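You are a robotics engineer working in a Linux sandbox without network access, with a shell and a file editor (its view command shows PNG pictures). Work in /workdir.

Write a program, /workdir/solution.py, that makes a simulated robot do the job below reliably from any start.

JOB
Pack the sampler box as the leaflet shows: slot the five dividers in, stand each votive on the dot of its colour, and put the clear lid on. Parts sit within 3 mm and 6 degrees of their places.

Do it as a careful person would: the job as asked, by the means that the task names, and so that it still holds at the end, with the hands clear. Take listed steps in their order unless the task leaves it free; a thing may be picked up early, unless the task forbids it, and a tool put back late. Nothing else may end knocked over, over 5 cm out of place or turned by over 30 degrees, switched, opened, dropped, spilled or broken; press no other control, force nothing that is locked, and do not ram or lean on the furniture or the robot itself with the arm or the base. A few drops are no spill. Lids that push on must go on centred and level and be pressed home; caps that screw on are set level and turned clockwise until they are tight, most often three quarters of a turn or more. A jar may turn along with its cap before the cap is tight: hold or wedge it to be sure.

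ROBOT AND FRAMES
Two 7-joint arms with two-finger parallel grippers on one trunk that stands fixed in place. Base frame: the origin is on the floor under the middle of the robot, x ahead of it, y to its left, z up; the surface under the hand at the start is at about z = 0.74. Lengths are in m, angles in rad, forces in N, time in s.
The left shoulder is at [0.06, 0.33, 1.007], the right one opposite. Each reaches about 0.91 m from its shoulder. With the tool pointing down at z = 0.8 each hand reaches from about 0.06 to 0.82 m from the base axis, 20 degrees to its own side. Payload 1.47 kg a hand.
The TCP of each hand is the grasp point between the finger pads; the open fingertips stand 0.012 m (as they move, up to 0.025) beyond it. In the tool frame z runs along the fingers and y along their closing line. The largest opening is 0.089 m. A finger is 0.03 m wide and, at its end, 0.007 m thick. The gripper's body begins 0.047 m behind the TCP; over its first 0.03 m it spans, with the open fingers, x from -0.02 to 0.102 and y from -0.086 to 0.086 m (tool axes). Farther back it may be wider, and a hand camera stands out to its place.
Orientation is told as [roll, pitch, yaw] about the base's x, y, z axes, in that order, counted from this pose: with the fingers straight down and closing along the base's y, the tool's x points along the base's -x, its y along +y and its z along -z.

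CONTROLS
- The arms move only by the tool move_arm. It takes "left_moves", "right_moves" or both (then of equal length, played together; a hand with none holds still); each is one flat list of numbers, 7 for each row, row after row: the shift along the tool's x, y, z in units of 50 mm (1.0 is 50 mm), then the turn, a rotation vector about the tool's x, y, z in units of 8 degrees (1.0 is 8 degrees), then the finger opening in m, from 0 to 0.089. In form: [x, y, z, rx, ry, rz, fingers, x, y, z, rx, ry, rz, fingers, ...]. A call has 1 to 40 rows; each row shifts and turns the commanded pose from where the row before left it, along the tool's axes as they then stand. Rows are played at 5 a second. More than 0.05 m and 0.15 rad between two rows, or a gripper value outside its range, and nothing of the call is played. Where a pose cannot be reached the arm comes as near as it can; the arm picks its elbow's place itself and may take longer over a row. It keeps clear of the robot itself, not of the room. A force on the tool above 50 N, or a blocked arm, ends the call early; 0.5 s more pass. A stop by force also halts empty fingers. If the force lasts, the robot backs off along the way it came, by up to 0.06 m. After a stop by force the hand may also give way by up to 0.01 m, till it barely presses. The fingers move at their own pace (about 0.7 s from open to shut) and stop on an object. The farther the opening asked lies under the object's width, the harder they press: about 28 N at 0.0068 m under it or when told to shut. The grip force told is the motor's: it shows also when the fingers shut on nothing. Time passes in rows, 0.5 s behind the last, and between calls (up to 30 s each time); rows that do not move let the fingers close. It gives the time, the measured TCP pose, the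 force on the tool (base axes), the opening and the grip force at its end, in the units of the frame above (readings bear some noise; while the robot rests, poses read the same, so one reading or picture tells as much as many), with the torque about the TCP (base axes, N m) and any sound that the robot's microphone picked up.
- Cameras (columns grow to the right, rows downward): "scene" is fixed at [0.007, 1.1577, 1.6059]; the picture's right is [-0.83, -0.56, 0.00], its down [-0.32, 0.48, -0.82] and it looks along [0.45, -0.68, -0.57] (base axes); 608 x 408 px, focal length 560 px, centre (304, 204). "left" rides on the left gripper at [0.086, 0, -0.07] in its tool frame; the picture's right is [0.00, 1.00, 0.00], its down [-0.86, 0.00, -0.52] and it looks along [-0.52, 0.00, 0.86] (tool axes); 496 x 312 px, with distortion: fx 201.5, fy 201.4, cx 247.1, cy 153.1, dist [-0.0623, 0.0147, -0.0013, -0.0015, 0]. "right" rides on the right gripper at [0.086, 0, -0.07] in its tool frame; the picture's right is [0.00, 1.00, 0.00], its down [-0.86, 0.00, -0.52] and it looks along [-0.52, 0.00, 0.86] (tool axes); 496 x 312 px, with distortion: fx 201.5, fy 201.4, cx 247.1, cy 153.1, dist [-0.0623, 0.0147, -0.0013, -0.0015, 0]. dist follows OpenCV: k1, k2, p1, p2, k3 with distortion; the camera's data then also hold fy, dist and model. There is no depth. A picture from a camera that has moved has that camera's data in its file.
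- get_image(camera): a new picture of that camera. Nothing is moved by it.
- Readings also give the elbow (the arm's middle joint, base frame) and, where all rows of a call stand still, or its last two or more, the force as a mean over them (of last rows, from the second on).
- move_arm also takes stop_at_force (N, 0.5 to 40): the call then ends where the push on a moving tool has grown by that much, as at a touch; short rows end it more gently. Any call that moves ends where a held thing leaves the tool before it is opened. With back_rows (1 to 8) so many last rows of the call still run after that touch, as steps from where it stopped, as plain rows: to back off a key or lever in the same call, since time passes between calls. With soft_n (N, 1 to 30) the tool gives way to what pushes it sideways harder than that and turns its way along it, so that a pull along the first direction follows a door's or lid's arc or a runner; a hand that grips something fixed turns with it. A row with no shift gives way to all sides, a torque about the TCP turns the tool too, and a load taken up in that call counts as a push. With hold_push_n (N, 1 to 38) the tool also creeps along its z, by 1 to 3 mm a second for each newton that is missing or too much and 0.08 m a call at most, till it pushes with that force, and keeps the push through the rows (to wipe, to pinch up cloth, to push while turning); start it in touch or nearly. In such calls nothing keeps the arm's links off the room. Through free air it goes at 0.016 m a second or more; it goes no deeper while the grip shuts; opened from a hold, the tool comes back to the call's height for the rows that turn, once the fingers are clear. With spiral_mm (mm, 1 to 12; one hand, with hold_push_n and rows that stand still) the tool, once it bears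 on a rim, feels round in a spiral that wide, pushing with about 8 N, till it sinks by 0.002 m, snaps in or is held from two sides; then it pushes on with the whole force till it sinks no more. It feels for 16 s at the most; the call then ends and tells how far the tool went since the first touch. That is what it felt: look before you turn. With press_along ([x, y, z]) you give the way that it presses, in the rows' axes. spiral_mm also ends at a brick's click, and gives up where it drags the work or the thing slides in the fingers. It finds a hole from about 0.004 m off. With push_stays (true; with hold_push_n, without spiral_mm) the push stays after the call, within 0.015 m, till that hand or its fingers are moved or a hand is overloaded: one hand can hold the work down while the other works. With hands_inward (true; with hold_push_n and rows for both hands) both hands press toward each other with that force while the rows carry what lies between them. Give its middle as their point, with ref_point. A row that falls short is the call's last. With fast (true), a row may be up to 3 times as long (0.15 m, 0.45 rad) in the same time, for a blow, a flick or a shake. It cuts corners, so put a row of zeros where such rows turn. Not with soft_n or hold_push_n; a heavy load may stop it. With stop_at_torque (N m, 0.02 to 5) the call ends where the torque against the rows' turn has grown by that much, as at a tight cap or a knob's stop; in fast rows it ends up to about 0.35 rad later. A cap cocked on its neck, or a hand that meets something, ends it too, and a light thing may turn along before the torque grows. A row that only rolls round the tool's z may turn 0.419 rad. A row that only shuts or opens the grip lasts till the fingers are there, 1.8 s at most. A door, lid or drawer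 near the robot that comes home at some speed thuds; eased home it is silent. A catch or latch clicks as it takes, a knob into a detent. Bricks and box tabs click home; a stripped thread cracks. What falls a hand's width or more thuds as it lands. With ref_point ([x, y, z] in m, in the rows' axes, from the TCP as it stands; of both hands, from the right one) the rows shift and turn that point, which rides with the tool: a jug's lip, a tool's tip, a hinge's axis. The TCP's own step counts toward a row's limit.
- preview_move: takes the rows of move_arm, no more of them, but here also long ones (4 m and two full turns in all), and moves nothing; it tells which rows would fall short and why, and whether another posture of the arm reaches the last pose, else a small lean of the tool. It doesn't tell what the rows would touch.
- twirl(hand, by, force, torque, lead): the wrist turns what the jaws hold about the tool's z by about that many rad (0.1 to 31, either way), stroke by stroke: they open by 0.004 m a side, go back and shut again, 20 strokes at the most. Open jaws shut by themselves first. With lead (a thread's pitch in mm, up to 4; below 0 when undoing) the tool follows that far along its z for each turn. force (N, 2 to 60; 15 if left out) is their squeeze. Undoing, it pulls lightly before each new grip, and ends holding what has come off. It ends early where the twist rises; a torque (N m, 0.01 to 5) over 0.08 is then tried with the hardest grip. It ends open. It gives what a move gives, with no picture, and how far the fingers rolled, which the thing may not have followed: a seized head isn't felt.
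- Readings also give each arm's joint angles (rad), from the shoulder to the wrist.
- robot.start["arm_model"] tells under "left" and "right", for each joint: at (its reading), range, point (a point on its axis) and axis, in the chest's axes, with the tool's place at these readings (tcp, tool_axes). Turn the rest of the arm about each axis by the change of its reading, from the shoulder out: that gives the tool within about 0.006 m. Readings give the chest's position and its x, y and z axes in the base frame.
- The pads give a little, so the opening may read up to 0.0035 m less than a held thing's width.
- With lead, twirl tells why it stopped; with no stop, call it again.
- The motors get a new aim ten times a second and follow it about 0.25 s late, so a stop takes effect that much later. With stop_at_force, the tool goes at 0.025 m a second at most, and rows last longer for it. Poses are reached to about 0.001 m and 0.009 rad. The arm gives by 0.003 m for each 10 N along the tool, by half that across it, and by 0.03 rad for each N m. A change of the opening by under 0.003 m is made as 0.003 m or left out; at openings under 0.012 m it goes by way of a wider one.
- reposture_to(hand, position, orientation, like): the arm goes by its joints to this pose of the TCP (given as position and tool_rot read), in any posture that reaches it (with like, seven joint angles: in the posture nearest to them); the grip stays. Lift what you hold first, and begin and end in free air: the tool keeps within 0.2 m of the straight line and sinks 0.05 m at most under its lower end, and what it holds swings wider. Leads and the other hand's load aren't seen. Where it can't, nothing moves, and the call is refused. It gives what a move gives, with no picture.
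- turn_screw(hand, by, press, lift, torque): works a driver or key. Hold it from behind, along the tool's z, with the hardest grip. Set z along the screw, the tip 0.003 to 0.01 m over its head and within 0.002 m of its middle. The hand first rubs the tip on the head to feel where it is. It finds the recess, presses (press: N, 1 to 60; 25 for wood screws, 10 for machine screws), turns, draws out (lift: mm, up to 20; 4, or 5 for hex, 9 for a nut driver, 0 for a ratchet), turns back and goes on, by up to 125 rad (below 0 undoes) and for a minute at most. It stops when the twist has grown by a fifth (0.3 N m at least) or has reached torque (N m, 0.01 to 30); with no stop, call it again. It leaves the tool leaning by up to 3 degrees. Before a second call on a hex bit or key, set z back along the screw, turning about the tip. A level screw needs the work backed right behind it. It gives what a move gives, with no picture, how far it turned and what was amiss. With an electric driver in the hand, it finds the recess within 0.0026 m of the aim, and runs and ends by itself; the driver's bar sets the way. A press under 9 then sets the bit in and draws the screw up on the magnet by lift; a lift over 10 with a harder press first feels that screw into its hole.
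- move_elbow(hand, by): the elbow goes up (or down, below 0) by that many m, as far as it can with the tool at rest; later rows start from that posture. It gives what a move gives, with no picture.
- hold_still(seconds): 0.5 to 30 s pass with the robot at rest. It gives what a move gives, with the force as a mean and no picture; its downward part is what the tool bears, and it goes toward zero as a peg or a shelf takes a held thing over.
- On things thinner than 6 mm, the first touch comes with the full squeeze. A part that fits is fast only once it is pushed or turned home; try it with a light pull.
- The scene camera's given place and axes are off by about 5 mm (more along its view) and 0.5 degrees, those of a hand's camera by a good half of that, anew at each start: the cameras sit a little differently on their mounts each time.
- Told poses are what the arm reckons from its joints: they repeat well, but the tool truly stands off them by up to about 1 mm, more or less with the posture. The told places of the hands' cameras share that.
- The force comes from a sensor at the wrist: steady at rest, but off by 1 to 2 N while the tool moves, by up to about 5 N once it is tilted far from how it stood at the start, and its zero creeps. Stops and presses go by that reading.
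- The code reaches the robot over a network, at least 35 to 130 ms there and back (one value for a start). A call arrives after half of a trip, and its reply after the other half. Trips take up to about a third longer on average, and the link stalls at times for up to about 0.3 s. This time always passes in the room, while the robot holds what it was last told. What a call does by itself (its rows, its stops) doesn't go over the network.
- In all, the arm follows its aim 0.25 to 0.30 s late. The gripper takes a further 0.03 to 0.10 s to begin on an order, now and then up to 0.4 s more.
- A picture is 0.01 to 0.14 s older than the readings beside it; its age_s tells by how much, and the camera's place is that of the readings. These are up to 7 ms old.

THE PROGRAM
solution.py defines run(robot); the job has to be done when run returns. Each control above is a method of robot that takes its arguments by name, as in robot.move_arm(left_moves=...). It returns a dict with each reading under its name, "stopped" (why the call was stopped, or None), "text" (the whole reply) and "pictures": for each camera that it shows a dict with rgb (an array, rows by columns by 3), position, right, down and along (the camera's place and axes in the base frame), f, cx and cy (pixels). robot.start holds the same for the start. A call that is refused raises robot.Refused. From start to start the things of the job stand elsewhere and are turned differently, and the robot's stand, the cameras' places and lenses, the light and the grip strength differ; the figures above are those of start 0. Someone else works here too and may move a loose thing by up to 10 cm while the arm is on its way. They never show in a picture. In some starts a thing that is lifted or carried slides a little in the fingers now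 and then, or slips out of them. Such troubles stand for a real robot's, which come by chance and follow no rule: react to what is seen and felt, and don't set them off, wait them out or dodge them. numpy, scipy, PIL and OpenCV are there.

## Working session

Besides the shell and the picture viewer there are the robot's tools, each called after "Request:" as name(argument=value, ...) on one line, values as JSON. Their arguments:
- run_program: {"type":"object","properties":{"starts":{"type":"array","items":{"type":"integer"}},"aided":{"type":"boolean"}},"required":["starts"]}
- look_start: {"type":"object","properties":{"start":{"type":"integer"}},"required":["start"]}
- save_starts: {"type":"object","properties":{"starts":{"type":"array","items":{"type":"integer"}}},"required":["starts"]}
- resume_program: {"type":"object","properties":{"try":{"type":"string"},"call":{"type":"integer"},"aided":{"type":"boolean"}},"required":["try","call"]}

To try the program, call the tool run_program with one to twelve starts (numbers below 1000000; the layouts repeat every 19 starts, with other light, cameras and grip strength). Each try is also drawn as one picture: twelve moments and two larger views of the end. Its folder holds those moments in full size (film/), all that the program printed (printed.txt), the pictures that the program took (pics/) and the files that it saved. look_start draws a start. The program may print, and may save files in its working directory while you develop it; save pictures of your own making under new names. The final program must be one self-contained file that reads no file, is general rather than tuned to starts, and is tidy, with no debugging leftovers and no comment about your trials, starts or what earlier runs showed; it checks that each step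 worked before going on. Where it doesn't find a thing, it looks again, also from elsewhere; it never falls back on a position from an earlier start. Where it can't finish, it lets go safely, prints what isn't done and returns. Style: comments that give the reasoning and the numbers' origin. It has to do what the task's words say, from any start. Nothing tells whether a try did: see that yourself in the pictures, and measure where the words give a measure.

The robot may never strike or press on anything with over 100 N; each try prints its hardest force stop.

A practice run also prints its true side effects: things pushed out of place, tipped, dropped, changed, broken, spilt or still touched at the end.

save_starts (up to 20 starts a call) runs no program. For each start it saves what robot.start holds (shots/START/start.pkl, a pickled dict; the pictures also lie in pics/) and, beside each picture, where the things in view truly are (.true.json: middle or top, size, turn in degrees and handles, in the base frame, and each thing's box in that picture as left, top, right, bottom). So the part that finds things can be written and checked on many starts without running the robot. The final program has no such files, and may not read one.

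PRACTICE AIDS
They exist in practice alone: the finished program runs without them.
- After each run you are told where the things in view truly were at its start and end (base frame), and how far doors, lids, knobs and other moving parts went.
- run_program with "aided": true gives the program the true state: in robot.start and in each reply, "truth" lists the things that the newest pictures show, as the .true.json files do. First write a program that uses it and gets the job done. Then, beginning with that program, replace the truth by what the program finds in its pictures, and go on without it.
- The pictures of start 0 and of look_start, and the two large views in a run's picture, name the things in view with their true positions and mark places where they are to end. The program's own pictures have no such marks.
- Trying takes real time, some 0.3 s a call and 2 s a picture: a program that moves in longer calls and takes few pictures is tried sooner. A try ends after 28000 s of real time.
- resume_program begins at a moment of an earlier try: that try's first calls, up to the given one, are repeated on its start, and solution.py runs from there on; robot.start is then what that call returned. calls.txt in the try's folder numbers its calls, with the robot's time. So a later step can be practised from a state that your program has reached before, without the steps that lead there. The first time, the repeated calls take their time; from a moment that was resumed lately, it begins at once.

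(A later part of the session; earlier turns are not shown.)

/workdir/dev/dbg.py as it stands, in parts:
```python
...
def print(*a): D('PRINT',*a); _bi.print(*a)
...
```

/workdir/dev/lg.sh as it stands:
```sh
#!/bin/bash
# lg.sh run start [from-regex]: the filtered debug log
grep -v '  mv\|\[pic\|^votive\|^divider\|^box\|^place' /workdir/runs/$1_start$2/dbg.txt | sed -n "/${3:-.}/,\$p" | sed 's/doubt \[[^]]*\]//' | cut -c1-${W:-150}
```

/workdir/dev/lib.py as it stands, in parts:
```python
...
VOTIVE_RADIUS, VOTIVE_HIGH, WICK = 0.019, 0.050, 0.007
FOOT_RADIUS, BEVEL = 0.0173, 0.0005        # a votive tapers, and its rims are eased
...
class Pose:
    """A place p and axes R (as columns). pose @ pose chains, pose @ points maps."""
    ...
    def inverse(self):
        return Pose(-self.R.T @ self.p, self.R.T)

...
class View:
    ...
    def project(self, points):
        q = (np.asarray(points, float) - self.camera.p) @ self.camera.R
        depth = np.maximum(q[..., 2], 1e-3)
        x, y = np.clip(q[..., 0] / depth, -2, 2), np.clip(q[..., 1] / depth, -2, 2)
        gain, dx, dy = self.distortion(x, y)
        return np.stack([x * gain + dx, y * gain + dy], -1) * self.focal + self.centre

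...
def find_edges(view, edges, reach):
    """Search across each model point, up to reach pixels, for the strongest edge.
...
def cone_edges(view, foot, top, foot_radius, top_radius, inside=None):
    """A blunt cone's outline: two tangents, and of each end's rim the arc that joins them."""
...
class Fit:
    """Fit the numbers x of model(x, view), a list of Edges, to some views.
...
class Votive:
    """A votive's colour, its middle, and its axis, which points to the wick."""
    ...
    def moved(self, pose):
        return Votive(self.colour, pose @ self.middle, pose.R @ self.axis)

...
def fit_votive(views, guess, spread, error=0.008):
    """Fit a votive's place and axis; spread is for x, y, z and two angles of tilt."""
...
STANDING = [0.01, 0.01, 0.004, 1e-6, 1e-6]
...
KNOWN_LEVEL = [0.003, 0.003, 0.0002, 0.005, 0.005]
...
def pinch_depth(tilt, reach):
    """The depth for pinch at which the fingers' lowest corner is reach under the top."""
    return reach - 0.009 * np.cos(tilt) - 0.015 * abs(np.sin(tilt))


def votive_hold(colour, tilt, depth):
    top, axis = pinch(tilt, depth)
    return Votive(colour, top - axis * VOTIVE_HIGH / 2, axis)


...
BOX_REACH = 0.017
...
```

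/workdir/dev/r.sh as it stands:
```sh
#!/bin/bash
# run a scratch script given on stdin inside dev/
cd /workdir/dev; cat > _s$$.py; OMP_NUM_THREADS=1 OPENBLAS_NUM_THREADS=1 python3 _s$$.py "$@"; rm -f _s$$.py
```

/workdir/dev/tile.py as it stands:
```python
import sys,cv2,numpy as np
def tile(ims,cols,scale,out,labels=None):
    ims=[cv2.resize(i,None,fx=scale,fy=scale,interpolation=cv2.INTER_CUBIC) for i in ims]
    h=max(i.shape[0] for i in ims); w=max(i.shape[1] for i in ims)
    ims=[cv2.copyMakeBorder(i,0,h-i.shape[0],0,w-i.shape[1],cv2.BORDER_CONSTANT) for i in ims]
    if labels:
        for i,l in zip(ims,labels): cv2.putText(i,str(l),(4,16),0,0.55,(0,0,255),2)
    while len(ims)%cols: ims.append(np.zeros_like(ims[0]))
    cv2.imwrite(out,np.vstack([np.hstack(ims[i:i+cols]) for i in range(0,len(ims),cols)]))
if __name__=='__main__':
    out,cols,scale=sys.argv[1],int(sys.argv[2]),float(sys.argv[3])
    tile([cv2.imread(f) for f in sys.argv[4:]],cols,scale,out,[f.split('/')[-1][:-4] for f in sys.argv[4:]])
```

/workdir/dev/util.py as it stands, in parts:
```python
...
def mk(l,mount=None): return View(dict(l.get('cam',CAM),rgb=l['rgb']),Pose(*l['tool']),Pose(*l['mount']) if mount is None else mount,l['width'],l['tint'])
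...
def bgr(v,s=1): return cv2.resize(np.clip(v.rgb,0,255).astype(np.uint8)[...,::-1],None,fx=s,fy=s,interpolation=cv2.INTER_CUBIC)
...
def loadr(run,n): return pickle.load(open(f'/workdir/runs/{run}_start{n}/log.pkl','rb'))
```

```bash
cd /workdir/dev; ./lg.sh 016 0 ^rack | head -12; for n in 3 8; do echo == $n; ./lg.sh 016 $n ^plan | grep '^check\|^near\|^lowered\|^aside\|^PRINT\|^slid' | awk '/^near/{printf "rise %s ",$NF} /^lowered/{printf "low %s %s ",$2,$5} /^check/{print $2,$3,$4,$11,$NF} /^aside|^PRINT|^slid/{print}' | cut -c1-120 | head -40; done
```

```text
rack (587.9 -172.5 776.0 | -0.00 0.00 89.97) sup 0.95 n 111 
held (-25.0 0.3 9.0 | 180.00 -7.02 0.00) sup 1.00 n 34  rel (0.3 0.4 40.9 | 0.06 0.45 -0.32)
held (-25.4 0.3 9.1 | -180.00 -7.07 -0.00) sup 1.00 n 34  rel (0.3 0.1 34.9 | -0.01 0.03 0.13)
inserted (-0.5 0.1 23.3 | -0.23 -0.32 0.19) [0.5, -0.2, -0.3] [0.09, -0.02, 0.07]
PRINT slot_divider[0]: the divider did not go home
held (-25.7 0.4 9.2 | -179.99 -7.09 -0.05) sup 1.00 n 34  rel (-0.4 -0.4 41.5 | 0.08 0.32 0.12)
held (-25.7 0.3 9.2 | 180.00 -7.11 0.00) sup 1.00 n 34  rel (0.7 -0.1 35.7 | 0.05 0.34 0.07)
held (-25.7 0.3 9.2 | -180.00 -7.10 -0.02) sup 1.00 n 34  rel (0.7 0.0 34.4 | 0.09 0.35 0.06)
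held (-25.7 0.4 9.2 | -179.99 -7.11 -0.04) sup 1.00 n 34  rel (0.6 -0.0 35.2 | -0.13 -0.35 -0.39)
inserted (-0.2 -0.6 22.7 | -0.51 -0.80 -0.15) [0.1, 0.4, 0.7] [0.1, -0.01, -0.02]
PRINT slot_divider[0]: the divider did not go home
held (-25.7 0.3 9.2 | -180.00 -7.10 -0.02) sup 1.00 n 34  rel (1.4 0.5 40.9 | 0.29 0.70 -0.11)
== 3
rise -0.3 slid blue(-1.6 0.1 34.8 | 0.17 0.00 -0.98) sup 0.71 n 22 
low True 0.1 0 blue(-77.3 -51.3 0.88 1.0
rise 0.3 low True -0.5 1 green(-24.5 -50.9 0.85 1.8
rise 0.0 low True -0.5 1 green(-24.7 -50.8 0.90 1.8
rise 0.6 low True -0.2 2 yellow(27.9 -50.6 0.88 2.3
rise 0.0 low True -0.4 2 yellow(27.4 -50.7 0.97 1.9
rise 0.0 low True -0.4 2 yellow(26.9 -50.9 1.00 1.4
rise 0.0 low True -0.2 3 red(79.5 -51.9 0.75 1.5
rise 0.1 low True -0.4 4 purple(-76.8 1.3 0.80 1.8
rise -1.0 slid white(1.4 0.3 29.9 | -0.02 0.02 -1.00) sup 0.82 n 23 
low True -2.8 5 white(-25.9 1.1 0.90 1.1
rise -0.8 slid white(-0.4 1.1 31.1 | -0.11 0.04 -0.99) sup 0.59 n 20 
low True -0.2 6 white(25.8 -0.3 0.95 0.4
rise -0.4 low True -0.4 7 purple(78.9 1.3 0.82 1.6
rise -0.3 low True -0.1 8 red(-77.0 53.2 0.82 1.5
rise 1.5 low True -0.3 9 yellow(-25.6 52.5 0.93 0.7
rise -0.1 low True -0.4 10 green(27.6 53.4 0.95 2.1
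rise 0.0 low True -0.7 10 green(27.6 53.0 0.93 1.9
rise 0.0 low True -0.5 10 green(27.6 52.9 0.90 1.8
rise 0.0 low True -0.3 10 green(26.2 52.6 0.95 0.6
rise -0.2 low True -0.4 11 blue(78.5 52.4 0.88 0.6
PRINT put_lid_on: the box is nowhere to be seen
PRINT put_lid_on: the box is nowhere to be seen
PRINT put_lid_on: the right arm: stopped in row 10 (right hand): the held thing left the tool; the commanded pose is now
PRINT put_lid_on: the lid is nowhere to be seen
PRINT put_lid_on: the lid is nowhere to be seen
PRINT put_lid_on: the lid is nowhere to be seen
PRINT not finished: too many tries
== 8
rise 0.4 slid blue(-2.0 0.0 29.9 | 0.15 -0.01 -0.99) sup 0.76 n 22 
slid blue(-5.1 0.2 32.6 | 0.07 -0.01 -1.00) sup 0.75 n 21 
low False 3.6 0 blue(-78.4 -52.4 0.80 0.6
rise 0.1 low True -0.7 1 green(-24.8 -49.6 0.90 2.7
rise 0.0 low True -0.2 1 green(-25.4 -51.4 0.85 0.8
rise -0.8 low True -0.8 2 yellow(27.6 -51.1 0.93 1.8
rise -2.4 low True -0.7 2 yellow(27.1 -51.2 0.88 1.4
rise -0.8 low True -0.8 3 red(79.2 -51.6 0.93 1.3
rise 0.1 PRINT stand_votive[4]: the fingers met something on the way down
rise -1.3 low True -0.7 4 purple(-76.1 1.7 0.82 2.5
rise 0.0 low True -0.7 4 purple(-76.4 1.1 0.90 1.9
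rise 0.0 low True -0.7 4 purple(-76.2 0.3 0.85 1.8
rise 0.1 low True -0.7 5 white(-24.8 0.7 0.93 1.4
rise -1.5 low True -0.6 6 white(26.1 0.9 0.95 0.9
rise -0.5 low True -0.4 7 purple(78.9 -0.3 0.85 1.0
rise -0.5 low True 0.3 8 red(-76.8 52.4 0.82 1.3
rise -0.8 low True -0.3 9 yellow(-24.8 52.8 0.93 1.4
rise -0.9 low True -0.7 10 green(27.8 52.2 0.93 1.8
rise 1.2 low True -0.8 11 blue(79.1 51.5 0.80 1.2
PRINT put_lid_on: the left arm: fell short
PRINT put_lid_on: the left arm: fell short
PRINT put_lid_on: the box has been moved
PRINT put_lid_on: the box has been moved
```

View /workdir/runs/016_start8/film.png

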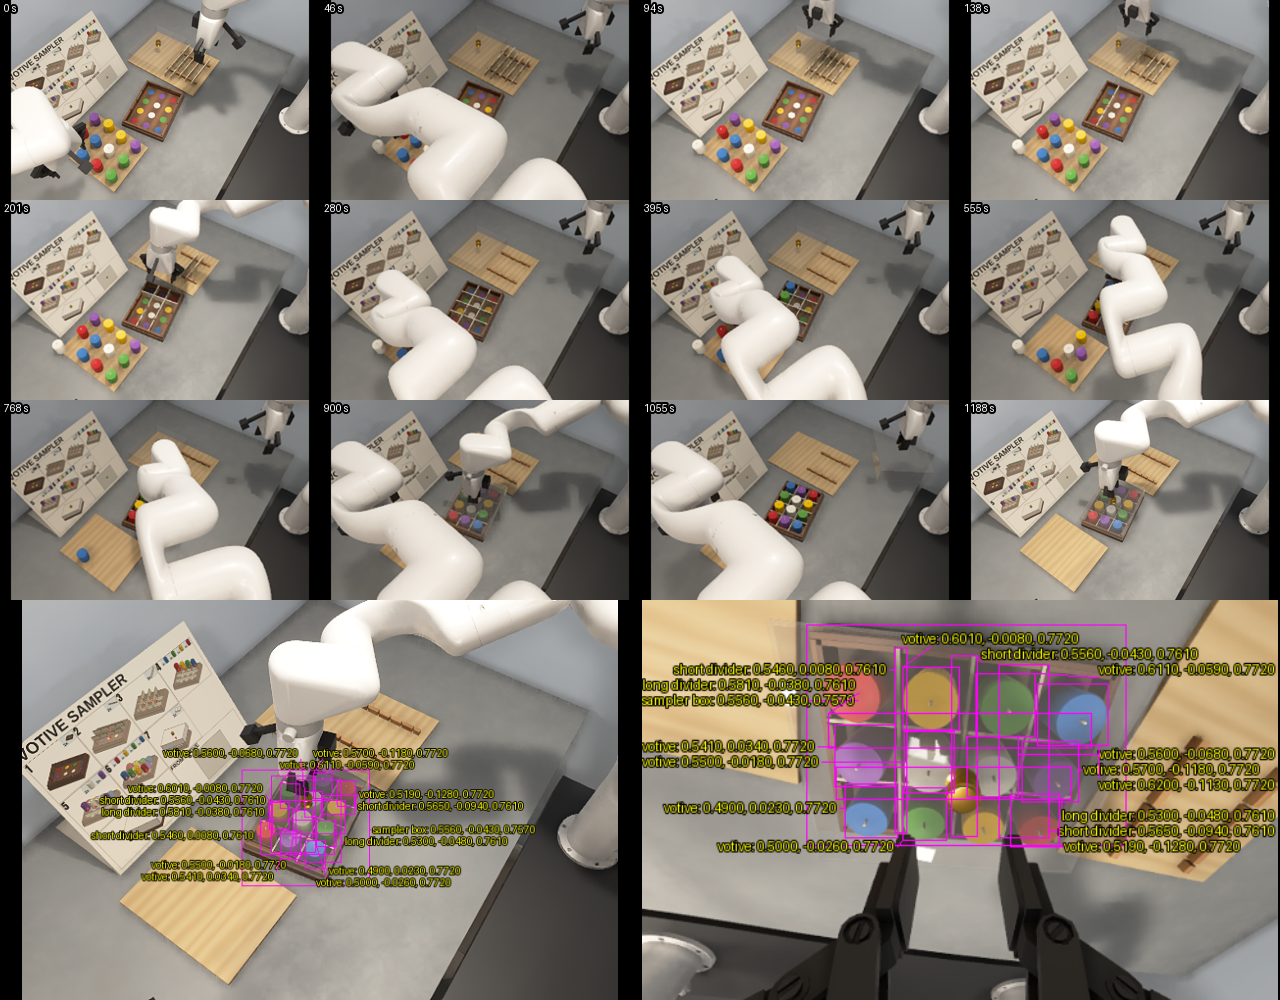

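```bash
cd /workdir/dev; grep -v '^votive' ../runs/016_start8/dbg.txt | sed -n '/^lid before/,$p' | sed 's/doubt \[[^]]*\]//' | grep -v '  mv' | cut -c1-150 | awk 'NR<12 || /PRINT|held lid|lid /' | head -50; tail -12 ../runs/016_start8/dbg.txt | cut -c1-250; grep -B6 'fingers met' ../runs/016_start8/dbg.txt | cut -c1-330; grep 'fell short' ../runs/016_start8/dbg.txt | cut -c1-300
```

```text
lid before (728.3 -322.4 798.3 | 0.00 0.00 89.91) sup 0.72 n 284  hold (0.0 0.0 30.1 | 180.00 0.00 -84.29)
  [pic 118 right put_lid_on/attempt/work t=847 cpu=93]
box (554.9 -44.0 0.0 | 0.00 0.00 100.63) sup 0.69 n 87 
held lid (-0.8 0.1 29.7 | 179.85 0.02 -84.59) sup 0.68 n 203  rel (-0.1 0.9 56.1 | -0.07 0.01 0.42)
  [pic 119 right put_lid_on/attempt/work t=849 cpu=93]
box (549.8 -44.9 0.0 | 0.00 0.00 100.78) sup 0.54 n 59 
  [pic 120 right view_of/<genexpr>/wide_views t=854 cpu=94]
box (554.8 -43.9 0.0 | 0.00 0.00 100.59) sup 0.56 n 81 
  [pic 121 right view_of/<genexpr>/wide_views t=862 cpu=95]
  [pic 122 right view_of/<genexpr>/wide_views t=867 cpu=95]
box (550.9 -41.2 0.0 | 0.00 0.00 92.21) sup 0.17 n 11 
held lid (-0.9 0.1 29.9 | 179.94 0.20 -84.54) sup 0.61 n 182  rel (0.2 0.1 19.8 | 0.02 -0.19 0.42)
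held lid (-0.1 0.3 29.6 | 179.17 0.48 -84.00) sup 0.56 n 164  rel (-0.5 -6.3 22.2 | -0.68 -0.20 -0.74)
held lid (-0.3 0.8 30.2 | 179.40 1.02 -84.04) sup 0.41 n 121  rel (0.0 -3.1 20.2 | -0.16 -0.76 0.11)
PRINT put_lid_on: the left arm: fell short
held lid (-0.1 0.5 29.4 | -179.06 0.28 -84.02) sup 0.52 n 155  rel (0.2 3.8 55.8 | 0.92 -0.15 -0.31)
held lid (0.0 1.7 29.3 | 179.89 1.34 -84.04) sup 0.64 n 189  rel (-0.8 3.1 20.6 | -0.98 -1.15 -0.06)
PRINT put_lid_on: the left arm: fell short
held lid (-0.5 -0.2 29.2 | -179.12 1.13 -84.10) sup 0.46 n 138  rel (-1.1 -3.9 56.4 | 1.00 -0.93 -0.48)
held lid (-0.9 3.8 31.5 | 179.10 1.90 -84.10) sup 0.50 n 154  rel (-4.0 -5.0 18.4 | -1.59 -0.90 0.20)
PRINT put_lid_on: the box has been moved
held lid (-0.6 0.4 29.7 | -178.88 1.00 -84.07) sup 0.56 n 170  rel (-0.1 -4.9 55.4 | 1.15 -1.15 -0.17)
held lid (-0.4 -0.4 28.8 | -179.08 0.79 -83.81) sup 0.56 n 168  rel (1.1 -4.7 20.1 | -0.13 0.46 -0.44)
held lid (-1.0 3.7 31.5 | 179.40 1.46 -84.37) sup 0.51 n 161  rel (-3.8 -0.2 17.3 | -1.46 -0.68 0.95)
held lid (-0.9 3.2 31.8 | 178.23 1.52 -84.39) sup 0.46 n 141  rel (1.4 0.3 19.4 | -1.26 -0.13 -0.28)
held lid (-0.9 1.6 30.2 | -179.51 0.72 -84.26) sup 0.43 n 130  rel (1.9 -0.4 21.6 | 2.51 0.82 -0.22)
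PRINT put_lid_on: the box has been moved
held lid (-0.9 3.1 31.6 | 179.13 1.90 -84.32) sup 0.61 n 187  rel (-3.5 -5.6 52.9 | -0.86 -2.05 0.20)
held lid (-0.3 4.0 31.0 | 179.52 2.00 -84.73) sup 0.45 n 138  rel (-0.6 0.3 20.2 | 0.63 -0.08 0.50)
held lid (-0.7 2.9 30.9 | 179.53 1.69 -84.24) sup 0.44 n 133  rel (1.7 3.8 19.9 | -0.03 0.50 -0.75)
held lid (-1.0 2.1 29.8 | 179.87 1.24 -83.93) sup 0.49 n 147  rel (0.5 -0.0 20.6 | 0.10 0.50 -0.20)
lid down (0.6 1.6 -0.7 | -0.38 -0.15 0.20) [1.9, -2.3, -1.3] [0.08, 0.08, 0.01]
lid on (0.7 -0.6 810.3 | 0.20 0.31 0.03) sup 0.74 n 292 
  mv r n=39 t=1176.2 p=[555.3, -39.4, 859.7] miss=[0.1, -0.2, 0.4] [-0.1, 0.2, -0.2] F=[0.5, -0.4, -1.1] w=0.0236/27 el=[0.24, -0.28, 1.24] q=[0.2, 0.5, 0.4, 1.7, -0.3, 1.0, 0.4]  
  [pic 181 right put_lid_on/attempt/work t=1176 cpu=130]
box (555.3 -42.9 0.0 | 0.00 0.00 100.62) sup 0.61 n 71 doubt [0.14, 0.06, 1.05]
held lid (-1.0 2.1 29.8 | 179.87 1.24 -83.93) sup 0.49 n 147 doubt [0.21, 0.02, 0.08, 1.16, 1.55, 0.24] rel (0.5 -0.0 20.6 | 0.10 0.50 -0.20)
  mv r n=10 t=1179.4 p=[556.7, -41.3, 840.0] miss=[0.8, 2.3, -4.7] [0.1, 0.2, -0.0] F=[1.9, -2.3, -1.3] w=0.0236/27 el=[0.24, -0.27, 1.23] q=[0.2, 0.5, 0.4, 1.7, -0.3, 0.9, 0.4] stopped in row 10 (right hand): the force on the tool changed by as much
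lid down (0.6 1.6 -0.7 | -0.38 -0.15 0.20) [1.9, -2.3, -1.3] [0.08, 0.08, 0.01]
  mv r n=2 t=1180.6 p=[554.7, -38.9, 839.7] miss=[-1.2, -2.9, 0.2] [0.0, 0.0, 0.0] F=[0.8, -0.5, 0.3] w=0.0395/0 el=[0.24, -0.27, 1.23] q=[0.2, 0.5, 0.4, 1.7, -0.3, 0.9, 0.4]  
  mv r n=6 t=1182.5 p=[554.0, -36.8, 910.1] miss=[-0.9, -2.3, -0.3] [-0.1, -0.3, -0.1] F=[0.0, -0.7, 0.0] w=0.0395/0 el=[0.22, -0.28, 1.25] q=[0.2, 0.4, 0.4, 1.7, -0.2, 1.1, 0.4]  
  [pic 182 right put_lid_on/attempt/work t=1182 cpu=130]
lid on (0.7 -0.6 810.3 | 0.20 0.31 0.03) sup 0.74 n 292 doubt [0.06, 0.03, 0.05, 0.94, 0.79, 0.42]
  mv l n=19 t=1187.1 p=[329.5, 449.5, 1021.1] miss=[-0.3, 0.7, -1.1] [0.1, -0.2, -0.0] F=[0.4, -0.2, -0.4] w=0.0889/0 el=[-0.06, 0.28, 1.27] q=[-0.4, -0.6, 0.0, 2.4, -0.0, 1.3, -0.8]  
cpu 129.498006542
votive white(576.2 203.6 773.7 | -0.00 0.00 1.00) sup 0.59 n 26 doubt [0.11, 0.55, 0.74, 0.0, 0.0] hinted old
votive purple(509.3 136.9 772.9 | 0.00 -0.00 1.00)! sup 0.73 n 32 doubt [0.36, 0.17, 0.64, 0.0, 0.0] hinted old
near purple(509.3 136.9 772.9 | 0.00 -0.00 1.00)! rise 0.1
  mv l n=2 t=480.1 p=[509.6, 136.8, 890.9] miss=[0.3, 0.0, -0.3] [-0.0, -0.2, -0.2] F=[0.4, -0.5, -0.5] w=0.0498/0 el=[0.15, 0.3, 1.29] q=[0.2, 0.2, 0.2, 2.1, -0.0, 0.9, 0.0]  
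  mv l n=4 t=481.6 p=[509.3, 137.0, 850.7] miss=[-0.1, -0.0, -0.1] [-0.0, -0.2, -0.2] F=[0.3, -0.5, -0.4] w=0.0498/0 el=[0.17, 0.3, 1.28] q=[0.2, 0.2, 0.2, 2.1, -0.1, 0.8, 0.0]  
  mv l n=11 t=484.4 p=[509.2, 136.7, 813.2] miss=[-0.1, 0.3, -7.6] [0.1, -0.2, -0.2] F=[0.0, -0.5, -0.3] w=0.0498/0 el=[0.19, 0.29, 1.27] q=[0.2, 0.3, 0.2, 2.2, -0.1, 0.7, 0.1] stopped in row 11 (left hand): the force on the tool changed by as much as was asked; the commanded pose now lies on the row's line, as far along as t 
PRINT stand_votive[4]: the fingers met something on the way down
  mv l n=17 t=924.6 p=[486.4, 71.5, 1014.7] miss=[-0.1, -9.8, 0.1] [0.1, -0.3, 0.9] F=[0.6, -0.5, -0.4] w=0.0889/0 el=[0.13, 0.31, 1.29] q=[-0.2, 0.1, 0.8, 1.8, -0.1, 1.3, 1.0] fell short 
PRINT put_lid_on: the left arm: fell short
  mv l n=17 t=1006.0 p=[486.4, 70.9, 1014.5] miss=[-0.3, -9.2, 0.3] [-0.2, -0.1, 1.0] F=[0.2, -0.1, -0.2] w=0.0889/0 el=[0.13, 0.31, 1.3] q=[-0.2, 0.1, 0.8, 1.8, -0.1, 1.3, 1.0] fell short 
PRINT put_lid_on: the left arm: fell short
```

```bash
cd /workdir/dev; ./r.sh <<'E'
from util import *
L=loadr('016',0); out=[]
for i,l in enumerate(L):
    if l['tag'].startswith('insert_div'):
        tool=Pose(*l['tool']); T=[t for t in l['truth'] if 'centre' in t]
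        t=min(T,key=lambda t:np.linalg.norm(np.array(t['centre'])-tool.p))
        print(i,np.round(tool.inverse()@np.array(t['centre'])*1e3).astype(int).tolist(),t['tilt'],t['foot_top_z'],end=';')
print()
for n in (3,8):
    import re
    txt=open(f'/workdir/runs/016_start{n}/dbg.txt').read().split('\n'); o=[]
    for k,s in enumerate(txt):
        if s.startswith('plan'): m=re.search(r'hold \w+\(([-\d. ]+)\|',s); h=np.array(m.group(1).split(),float); inbox='772.' in s and float(s.split('(')[1].split()[1])<0.0
        if s.startswith('held ') and not s.startswith('held (') and not s.startswith('held lid'):
            g=np.array(re.search(r'\(([-\d. ]+)\|',s).group(1).split(),float); o.append([*(g-h),float(s.split('sup ')[1][:4]),inbox])
    o=np.array(o); print(n,'regrasp',o[o[:,4]==1].mean(0).round(2),o[o[:,4]==1].std(0).round(2),'first',o[o[:,4]==0].mean(0).round(2),o[o[:,4]==0].std(0).round(2))
E
```

```text
16 [-28, 0, 23] 0 [0.788, 0.817];17 [-28, 0, 28] 4 [0.77, 0.813];18 [-28, 0, 27] 4 [0.776, 0.82];19 [-27, 0, 28] 4 [0.77, 0.814];20 [-27, 0, 28] 4 [0.769, 0.813];21 [-28, 0, 27] 5 [0.769, 0.815];22 [-27, 0, 27] 4 [0.776, 0.819];23 [-27, 0, 27] 4 [0.769, 0.813];24 [-27, 0, 27] 4 [0.775, 0.819];25 [-27, 0, 27] 5 [0.769, 0.814];26 [-28, 0, 28] 5 [0.776, 0.821];27 [-27, 0, 27] 5 [0.769, 0.814];28 [-27, 0, 28] 5 [0.774, 0.821];29 [-28, 0, 28] 5 [0.767, 0.815];30 [-28, 0, 28] 5 [0.767, 0.815];
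3 regrasp [ 1.17  0.33 -0.47  0.89  1.  ] [0.45 0.18 0.12 0.06 0.  ] first [ 0.83  0.22 -0.15  0.8   0.  ] [0.4  0.19 0.52 0.12 0.  ]
8 regrasp [ 0.75  0.11 -0.55  0.79  1.  ] [0.26 0.3  0.1  0.05 0.  ] first [ 0.61  0.18 -0.32  0.81  0.  ] [0.63 0.31 0.37 0.09 0.  ]
```

```bash
cd /workdir/dev; ./r.sh <<'E'
from util import *
L=loadr('016',8)
for i,l in enumerate(L):
    if 470<l['t']<520 and l['tag'].startswith('take_vot') or 484<l['t']<495: print(i,l['t'],l['tag'][:20],[t['centre'] for t in l['truth'] if t['name']=='votive' and abs(t['centre'][0]-.51)<.06 and abs(t['centre'][1]-.14)<.1])
a=bgr(mk(L[118]),2.5); b=bgr(mk(L[119]),2.5)
cv2.imwrite('/workdir/v/a.png',np.vstack([a,b]))
E
```

```text
70 478.7 take_votive/stand_vo [[0.509, 0.136, 0.773]]
71 491.2 take_votive/stand_vo [[0.533, 0.188, 0.773]]
```

View /workdir/v/a.png

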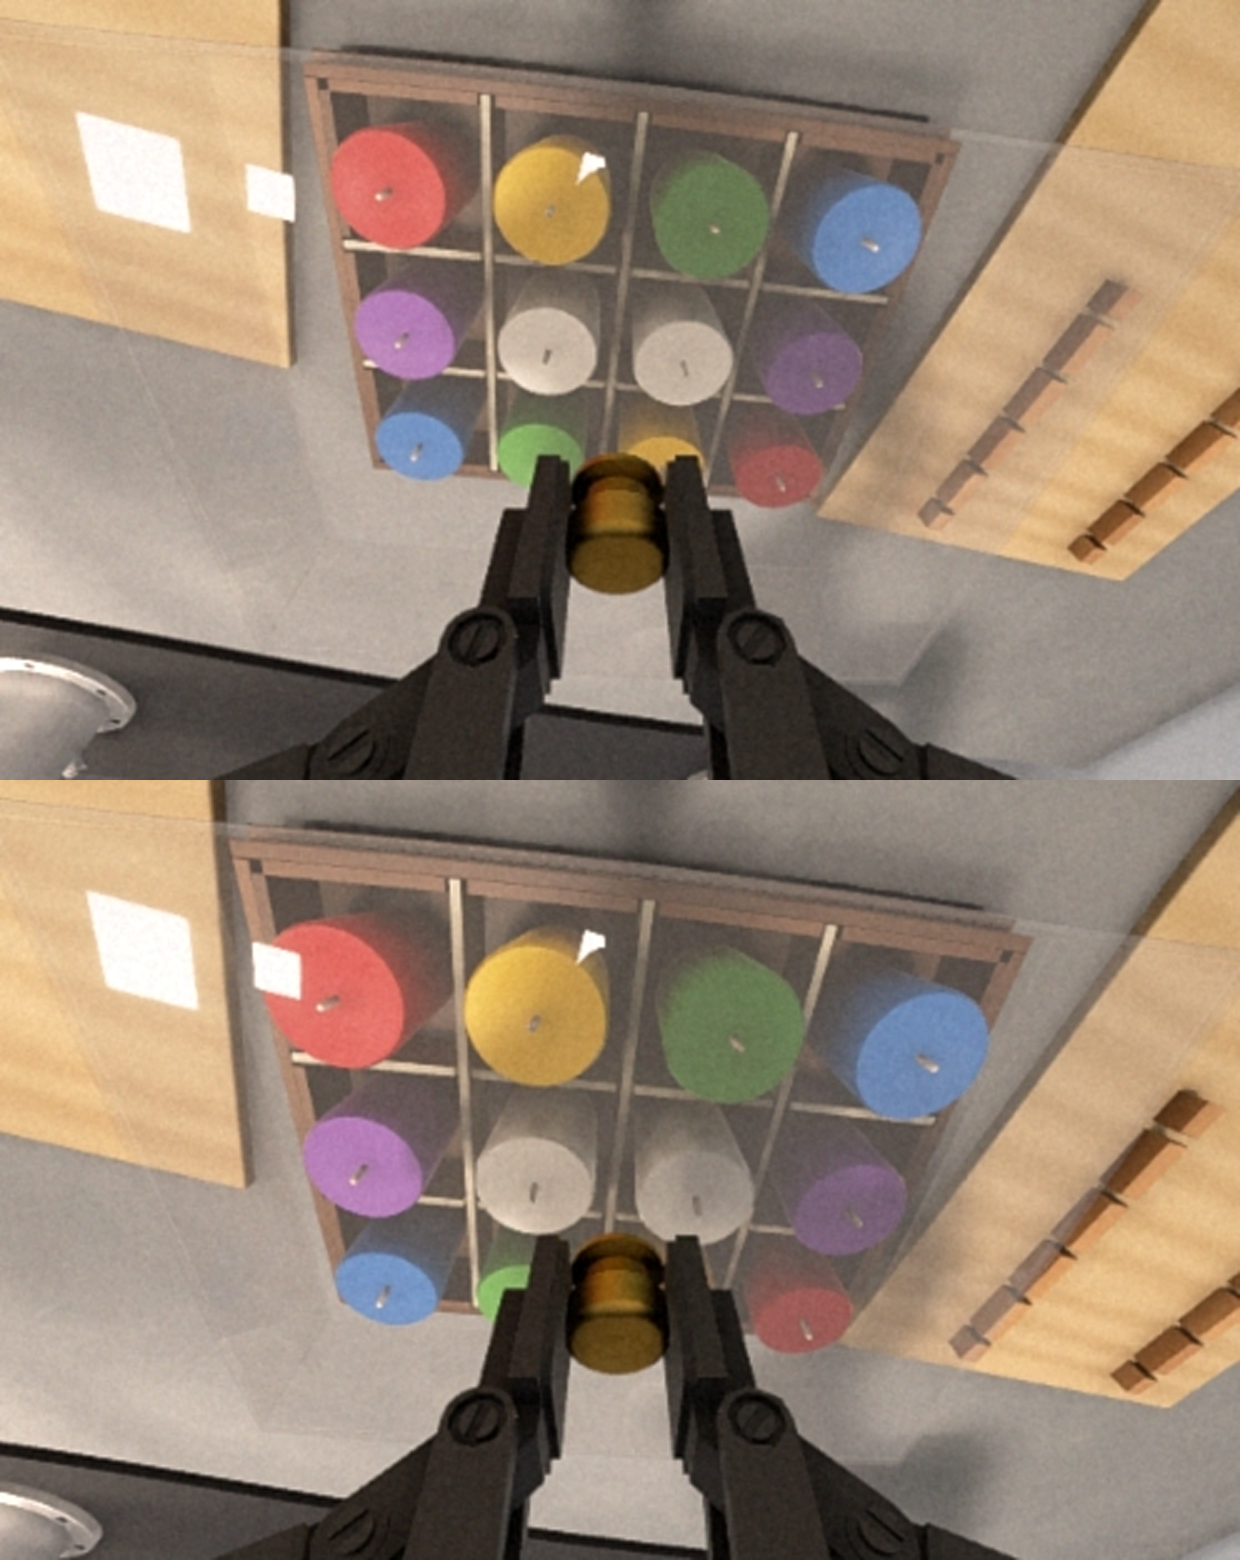

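```bash
cd /workdir/dev; ./lg.sh 016 8 ^plan | grep 'plan.*purple' | cut -c1-70; grep -A3 'fingers met' ../runs/016_start8/dbg.txt | cut -c1-100;  grep -B2 -A8 'held thing left' ../runs/016_start3/dbg.txt | cut -c1-140 | head -14; grep '^lid ' ../runs/016_start3/dbg.txt | cut -c1-70 | head -8; ./r.sh <<'E'
from util import *
L=loadr('016',8); ims=[bgr(mk(L[i]),1.25) for i in (70,71)]
L=loadr('016',3); k=[i for i,l in enumerate(L) if 'close_views' in l['tag'] or '<genexpr>/measure_lid' in l['tag']]; print(k)
ims+=[bgr(mk(L[i]),1.25) for i in k[2:4]]
cv2.imwrite('/workdir/v/a.png',np.vstack([np.hstack(ims[:2]),np.hstack(ims[2:4])]))
E
```

```text
plan left purple(509.1 136.5 773.3 | 0.00 0.00 1.00)! hold purple(0.0 
plan left purple(711.1 137.5 774.6 | 0.00 0.00 1.00)! hold purple(0.0 
plan left purple(567.1 -119.1 772.0 | 0.00 0.00 1.00)! hold purple(0.0
plan left purple(567.6 -118.9 772.0 | 0.00 0.00 1.00)! hold purple(0.0
plan left purple(533.3 189.2 774.0 | 0.00 0.00 1.00)! hold purple(0.0 
PRINT stand_votive[4]: the fingers met something on the way down
  mv l n=7 t=486.4 p=[509.1, 136.8, 875.4] miss=[-0.1, -0.2, -0.4] [0.0, 0.2, 0.1] F=[0.2, -0.7, -0.
plan left purple(711.1 137.5 774.6 | 0.00 0.00 1.00)! hold purple(0.0 0.0 32.6 | 0.00 0.00 -1.00) ga
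  mv l n=12 t=491.2 p=[711.0, 136.6, 892.7] miss=[0.2, 0.9, -0.5] [-0.1, 0.4, 0.1] F=[0.2, -0.5, -0.
  mv r n=14 t=1270.9 p=[623.3, -359.0, 1019.7] miss=[0.4, 0.4, -0.3] [0.1, 0.0, 0.3] F=[0.4, 0.3, -2.6] w=0.0229/28 el=[0.2, -0.35, 1.27] q=
  [pic 201 right view_of/<genexpr>/wide_views t=1271 cpu=148]
  mv r n=12 t=1274.1 p=[480.3, -422.4, 1020.2] miss=[0.3, 0.7, -0.8] [-0.1, -0.1, -0.3] F=[0.8, 0.5, -0.5] w=0.0000/21 el=[0.07, -0.32, 1.3]
PRINT put_lid_on: the right arm: stopped in row 10 (right hand): the held thing left the tool; the commanded pose is now the measured one
  mv r n=2 t=1275.1 p=[480.4, -422.4, 1020.0] miss=[0.1, 0.1, 0.2] [0.0, 0.0, 0.0] F=[0.5, 0.4, -0.6] w=0.0000/21 el=[0.07, -0.32, 1.3] q=[-
LOST (480.4 -422.4 1020.0 | 179.89 0.06 40.48)
  mv r n=2 t=1276.1 p=[480.4, -422.4, 1020.0] miss=[0.1, 0.0, 0.1] [0.0, 0.0, -0.0] F=[0.4, 0.5, -0.5] w=0.0000/22 el=[0.07, -0.32, 1.3] q=[
  mv r n=17 t=1280.7 p=[557.8, 4.4, 1018.9] miss=[0.2, 0.2, 0.5] [0.1, 0.3, 0.3] F=[0.4, 0.0, -0.6] w=0.0887/0 el=[0.23, -0.27, 1.24] q=[0.2
  [pic 202 right view_of/<genexpr>/wide_views t=1281 cpu=149]
  mv r n=32 t=1287.9 p=[627.3, -310.3, 1019.0] miss=[0.2, -0.7, 0.4] [-0.1, -0.1, -0.2] F=[0.5, 0.2, -0.4] w=0.0887/0 el=[0.2, -0.32, 1.27] 
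  [pic 203 right view_of/<genexpr>/wide_views t=1288 cpu=149]
  mv r n=11 t=1290.8 p=[488.0, -411.4, 926.7] miss=[-0.3, -0.5, -0.1] [-0.1, -0.1, -0.1] F=[0.7, 0.2, -0.4] w=0.0887/0 el=[0.09, -0.34, 1.3]
lid (728.2 -373.2 798.8 | 0.00 0.00 86.40) sup 0.39 n 265 doubt [0.07,
lid (728.5 -373.1 798.3 | 0.00 0.00 89.86) sup 0.81 n 623 doubt [0.03,
lid before (729.2 -373.5 798.5 | 0.00 0.00 89.89) sup 0.71 n 278 doubt
lid (484.7 -426.1 799.0 | 0.00 0.00 118.53) sup 0.30 n 223 doubt [0.06
lid (484.6 -426.1 799.2 | -0.00 -0.00 118.71) sup 0.34 n 255 doubt [0.
lid (484.7 -426.2 799.7 | -0.00 0.00 121.40) sup 0.36 n 276 doubt [0.0
lid (484.6 -426.1 798.7 | 0.00 0.00 118.20) sup 0.33 n 245 doubt [0.06
lid (484.3 -426.3 798.9 | 0.00 -0.00 118.50) sup 0.30 n 229 doubt [0.0
[133, 134, 135, 204, 205, 206, 207, 209, 210, 211, 212, 214, 215, 216, 217, 219, 220, 221, 222, 224, 225, 226, 227, 231, 232, 233, 234, 237, 238, 239, 240, 242, 243, 244, 245, 249, 250, 251, 252, 254, 255, 256, 257, 259, 260, 261, 262, 264, 265, 266, 267, 269, 270, 271, 272, 276, 277, 278, 279, 280, 281, 282, 283, 286, 287, 288, 289, 291, 292, 293, 294, 298, 299, 300, 301, 303, 304, 305, 306, 308, 309, 310, 311, 313, 314, 315, 316, 318, 319, 320, 321, 325, 326, 327, 328, 329, 330, 331, 332, 335, 336, 337, 338, 340, 341, 342, 343]
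```

View /workdir/v/a.png

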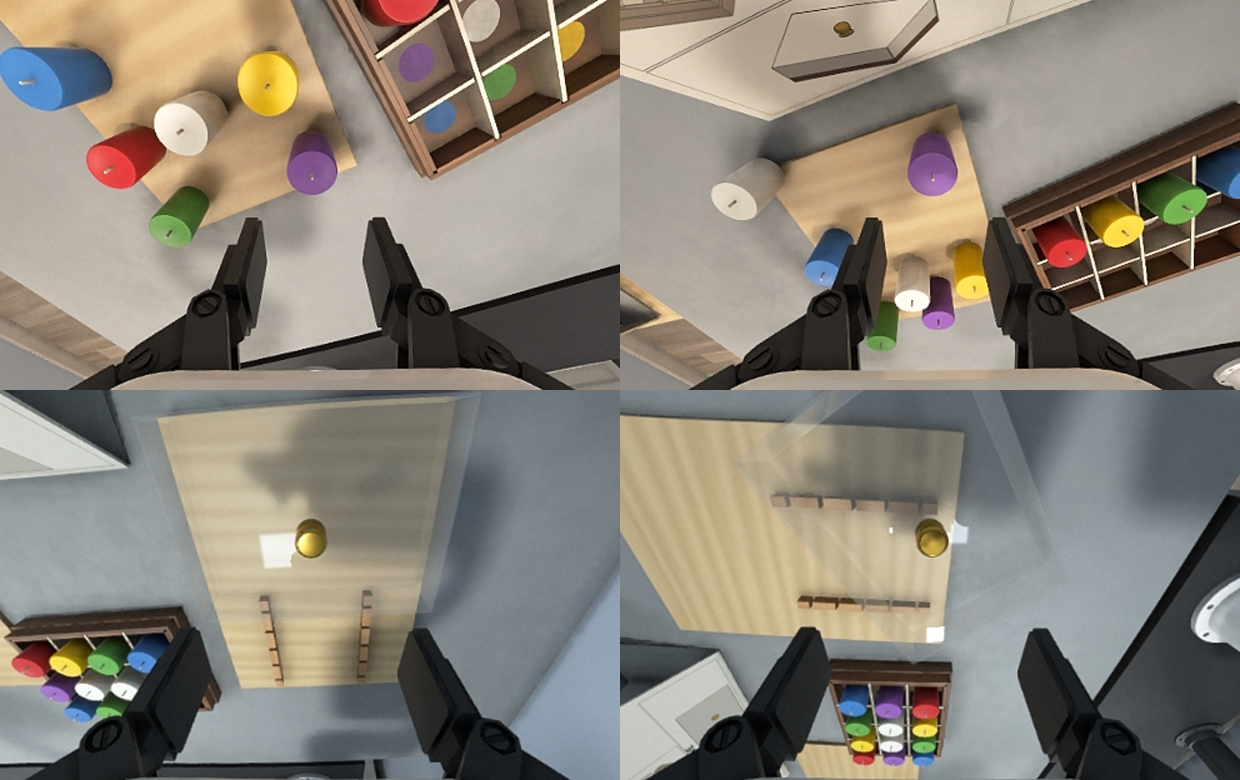

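```bash
cd /workdir/dev; ./r.sh <<'E'
from util import *
import re
R=[]
for n in (3,8):
    L=loadr('016',n); txt=open(f'/workdir/runs/016_start{n}/dbg.txt').read().split('\n')
    for k,s in enumerate(txt):
        if s.startswith('plan'):
            m=re.search(r'hold (\w+)\(([-\d. ]+)\|([-\d. ]+)',s); col=m.group(1); t=np.arcsin(float(m.group(3).split()[0])); t=np.radians(round(np.degrees(t)/10)*10)
            inbox='772.' in s and float(s.split('(')[1].split()[1])<0.0
        m=re.search(r'\[pic (\d+) \w+ see_held',s)
        if m and inbox:
            v=mk(L[int(m.group(1))]); h=votive_hold(col,t,pinch_depth(t,BOX_REACH)).moved(v.tool)
            def model(x,view):
                d=v.tool.R@[x[0],x[1],0]
                return cone_edges(view,h.foot+d,h.top+d,FOOT_RADIUS+x[2],VOTIVE_RADIUS+x[3],col)
            f=Fit([v],model,np.zeros(4),[.002,.002,.002,.002],(4,3,2,2))
            es=model(np.r_[0,f.x[1],0,0],v); o=[]
            for e in es:
                found,nrm,inv,good=find_edges(v,e,3); err=np.sum((found-v.project(e.points))*nrm,1); o.append(np.median(err[good]) if good.any() else np.nan)
            R.append([*f.x*1e3,f.support,*o]); print(n,col,np.round(R[-1],2))
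print(np.nanmedian(R,0).round(2))
E
```

```text
3 green [ 0.53  0.29  0.99 -0.46  0.93  1.76 -1.09  1.46  1.55]
3 green [ 0.34  0.26  1.13 -0.61  0.83  1.81 -1.01  1.26  1.55]
3 yellow [-0.5   0.39  0.94 -0.42  0.94  0.66 -0.1   0.85  1.05]
3 yellow [-0.53  0.4   0.97 -0.41  0.97  0.68 -0.09  0.81  1.06]
3 yellow [-0.1   0.31  1.03 -0.54  0.93  1.16 -0.58  0.92  1.39]
3 yellow [-0.05  0.31  1.   -0.5   0.94  1.17 -0.58  0.93  1.37]
3 green [ 0.45  0.04  0.78 -0.55  1.    1.44 -1.13  0.87  1.24]
3 green [ 0.47  0.02  0.76 -0.53  1.    1.44 -1.13  0.9   1.21]
3 green [-0.11  0.32  0.73 -0.35  0.93  0.79 -0.35  0.56  0.98]
3 green [-0.23  0.37  0.81 -0.45  0.93  0.82 -0.37  0.64  1.08]
3 green [-0.63  0.57  0.86 -0.51  0.84  0.35 -0.03  0.82  0.5 ]
3 green [-0.65  0.41  0.89 -0.49  0.9   0.41  0.05  0.56  0.93]
8 green [-0.81  0.17  1.28 -0.15  0.86  0.79  0.67  0.83  1.23]
8 green [-0.53  0.1   0.99 -0.01  0.93  0.75  0.56  0.01  1.38]
8 yellow [-0.62  0.14  0.97 -0.29  0.93  0.57  0.26  0.6   0.99]
8 yellow [-0.81  0.21  1.16 -0.44  0.93  0.58  0.24  0.99  1.09]
8 purple [-0.97  0.18  1.25 -0.41  0.87  0.45  0.44  1.1   0.97]
8 purple [-0.88  0.26  1.19 -0.32  0.93  0.56  0.43  1.21  0.77]
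8 purple [-0.19  0.16  1.21 -0.53  0.87  1.27 -0.45  1.35  1.44]
8 purple [-0.12  0.16  1.14 -0.47  0.87  1.26 -0.4   1.41  1.43]
[-0.36  0.26  0.99 -0.45  0.93  0.79 -0.23  0.89  1.15]
```

```bash
cd /workdir/dev; ./r.sh <<'E'
from util import *
import lib,re
for FR,BV in ((0.0173,.0005),(0.0178,.0005),(0.018,.0005),(0.018,.0008)):
  lib.FOOT_RADIUS,lib.BEVEL=FR,BV; R=[];H=[]
  for n in (3,8):
    L=loadr('016',n); txt=open(f'/workdir/runs/016_start{n}/dbg.txt').read().split('\n')
    for k,s in enumerate(txt):
        if s.startswith('plan'):
            m=re.search(r'hold (\w+)\(([-\d. ]+)\|([-\d. ]+)',s); col=m.group(1); t=np.arcsin(float(m.group(3).split()[0])); t=np.radians(round(np.degrees(t)/10)*10)
            p=np.array(s.split('(')[1].split('|')[0].split(),float)/1e3; inbox='772.' in s and p[1]<0
        m=re.search(r'\[pic (\d+) \w+ take_vot',s)
        if m and not inbox:
            l=L[int(m.group(1))]; v=mk(l); T=[np.array(t['centre']) for t in l['truth'] if t['name']=='votive']; T=[q for q in T if np.linalg.norm(q-p)<.01]
            if T: q,f=fit_votive([v],Votive(col,T[0]),STANDING,.004); R.append([*(q.middle-T[0])*1e3,f.support])
        m=re.search(r'\[pic (\d+) \w+ see_held',s)
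        if m:
            v=mk(L[int(m.group(1))]); h=votive_hold(col,t,pinch_depth(t,BOX_REACH))
            q,f=fit_votive([v],h.moved(v.tool),KNOWN_LEVEL,.005); H.append([*(q.moved(v.tool.inverse()).foot-h.foot)*1e3,f.support,inbox])
  R=np.array(R);H=np.array(H); print(FR,BV,R.mean(0).round(2),R.std(0).round(2),'held',H[H[:,4]==1].mean(0).round(2),H[H[:,4]==0].mean(0).round(2),H[H[:,4]==0].std(0).round(2))
E
```

```text
0.0173 0.0005 [-0.53  0.45  0.45  0.81] [1.12 0.4  0.54 0.1 ] held [ 0.85  0.28 -0.21  0.8   1.  ] [ 0.76  0.2  -0.16  0.8   0.  ] [0.6  0.26 0.16 0.1  0.  ]
0.0178 0.0005 [-1.28  0.59 -0.75  0.81] [1.18 0.39 0.64 0.09] held [ 0.29  0.25 -0.03  0.94  1.  ] [ 0.22  0.25 -0.01  0.88  0.  ] [0.6  0.21 0.16 0.12 0.  ]
0.018 0.0005 [-1.59  0.65 -1.24  0.81] [1.22 0.43 0.71 0.1 ] held [0.04 0.23 0.06 0.93 1.  ] [-0.01  0.25  0.06  0.89  0.  ] [0.6  0.24 0.16 0.12 0.  ]
0.018 0.0008 [-1.32  0.59  0.08  0.79] [1.23 0.4  0.83 0.1 ] held [ 0.24  0.21 -0.28  0.92  1.  ] [ 0.13  0.24 -0.22  0.88  0.  ] [0.61 0.25 0.17 0.12 0.  ]
```

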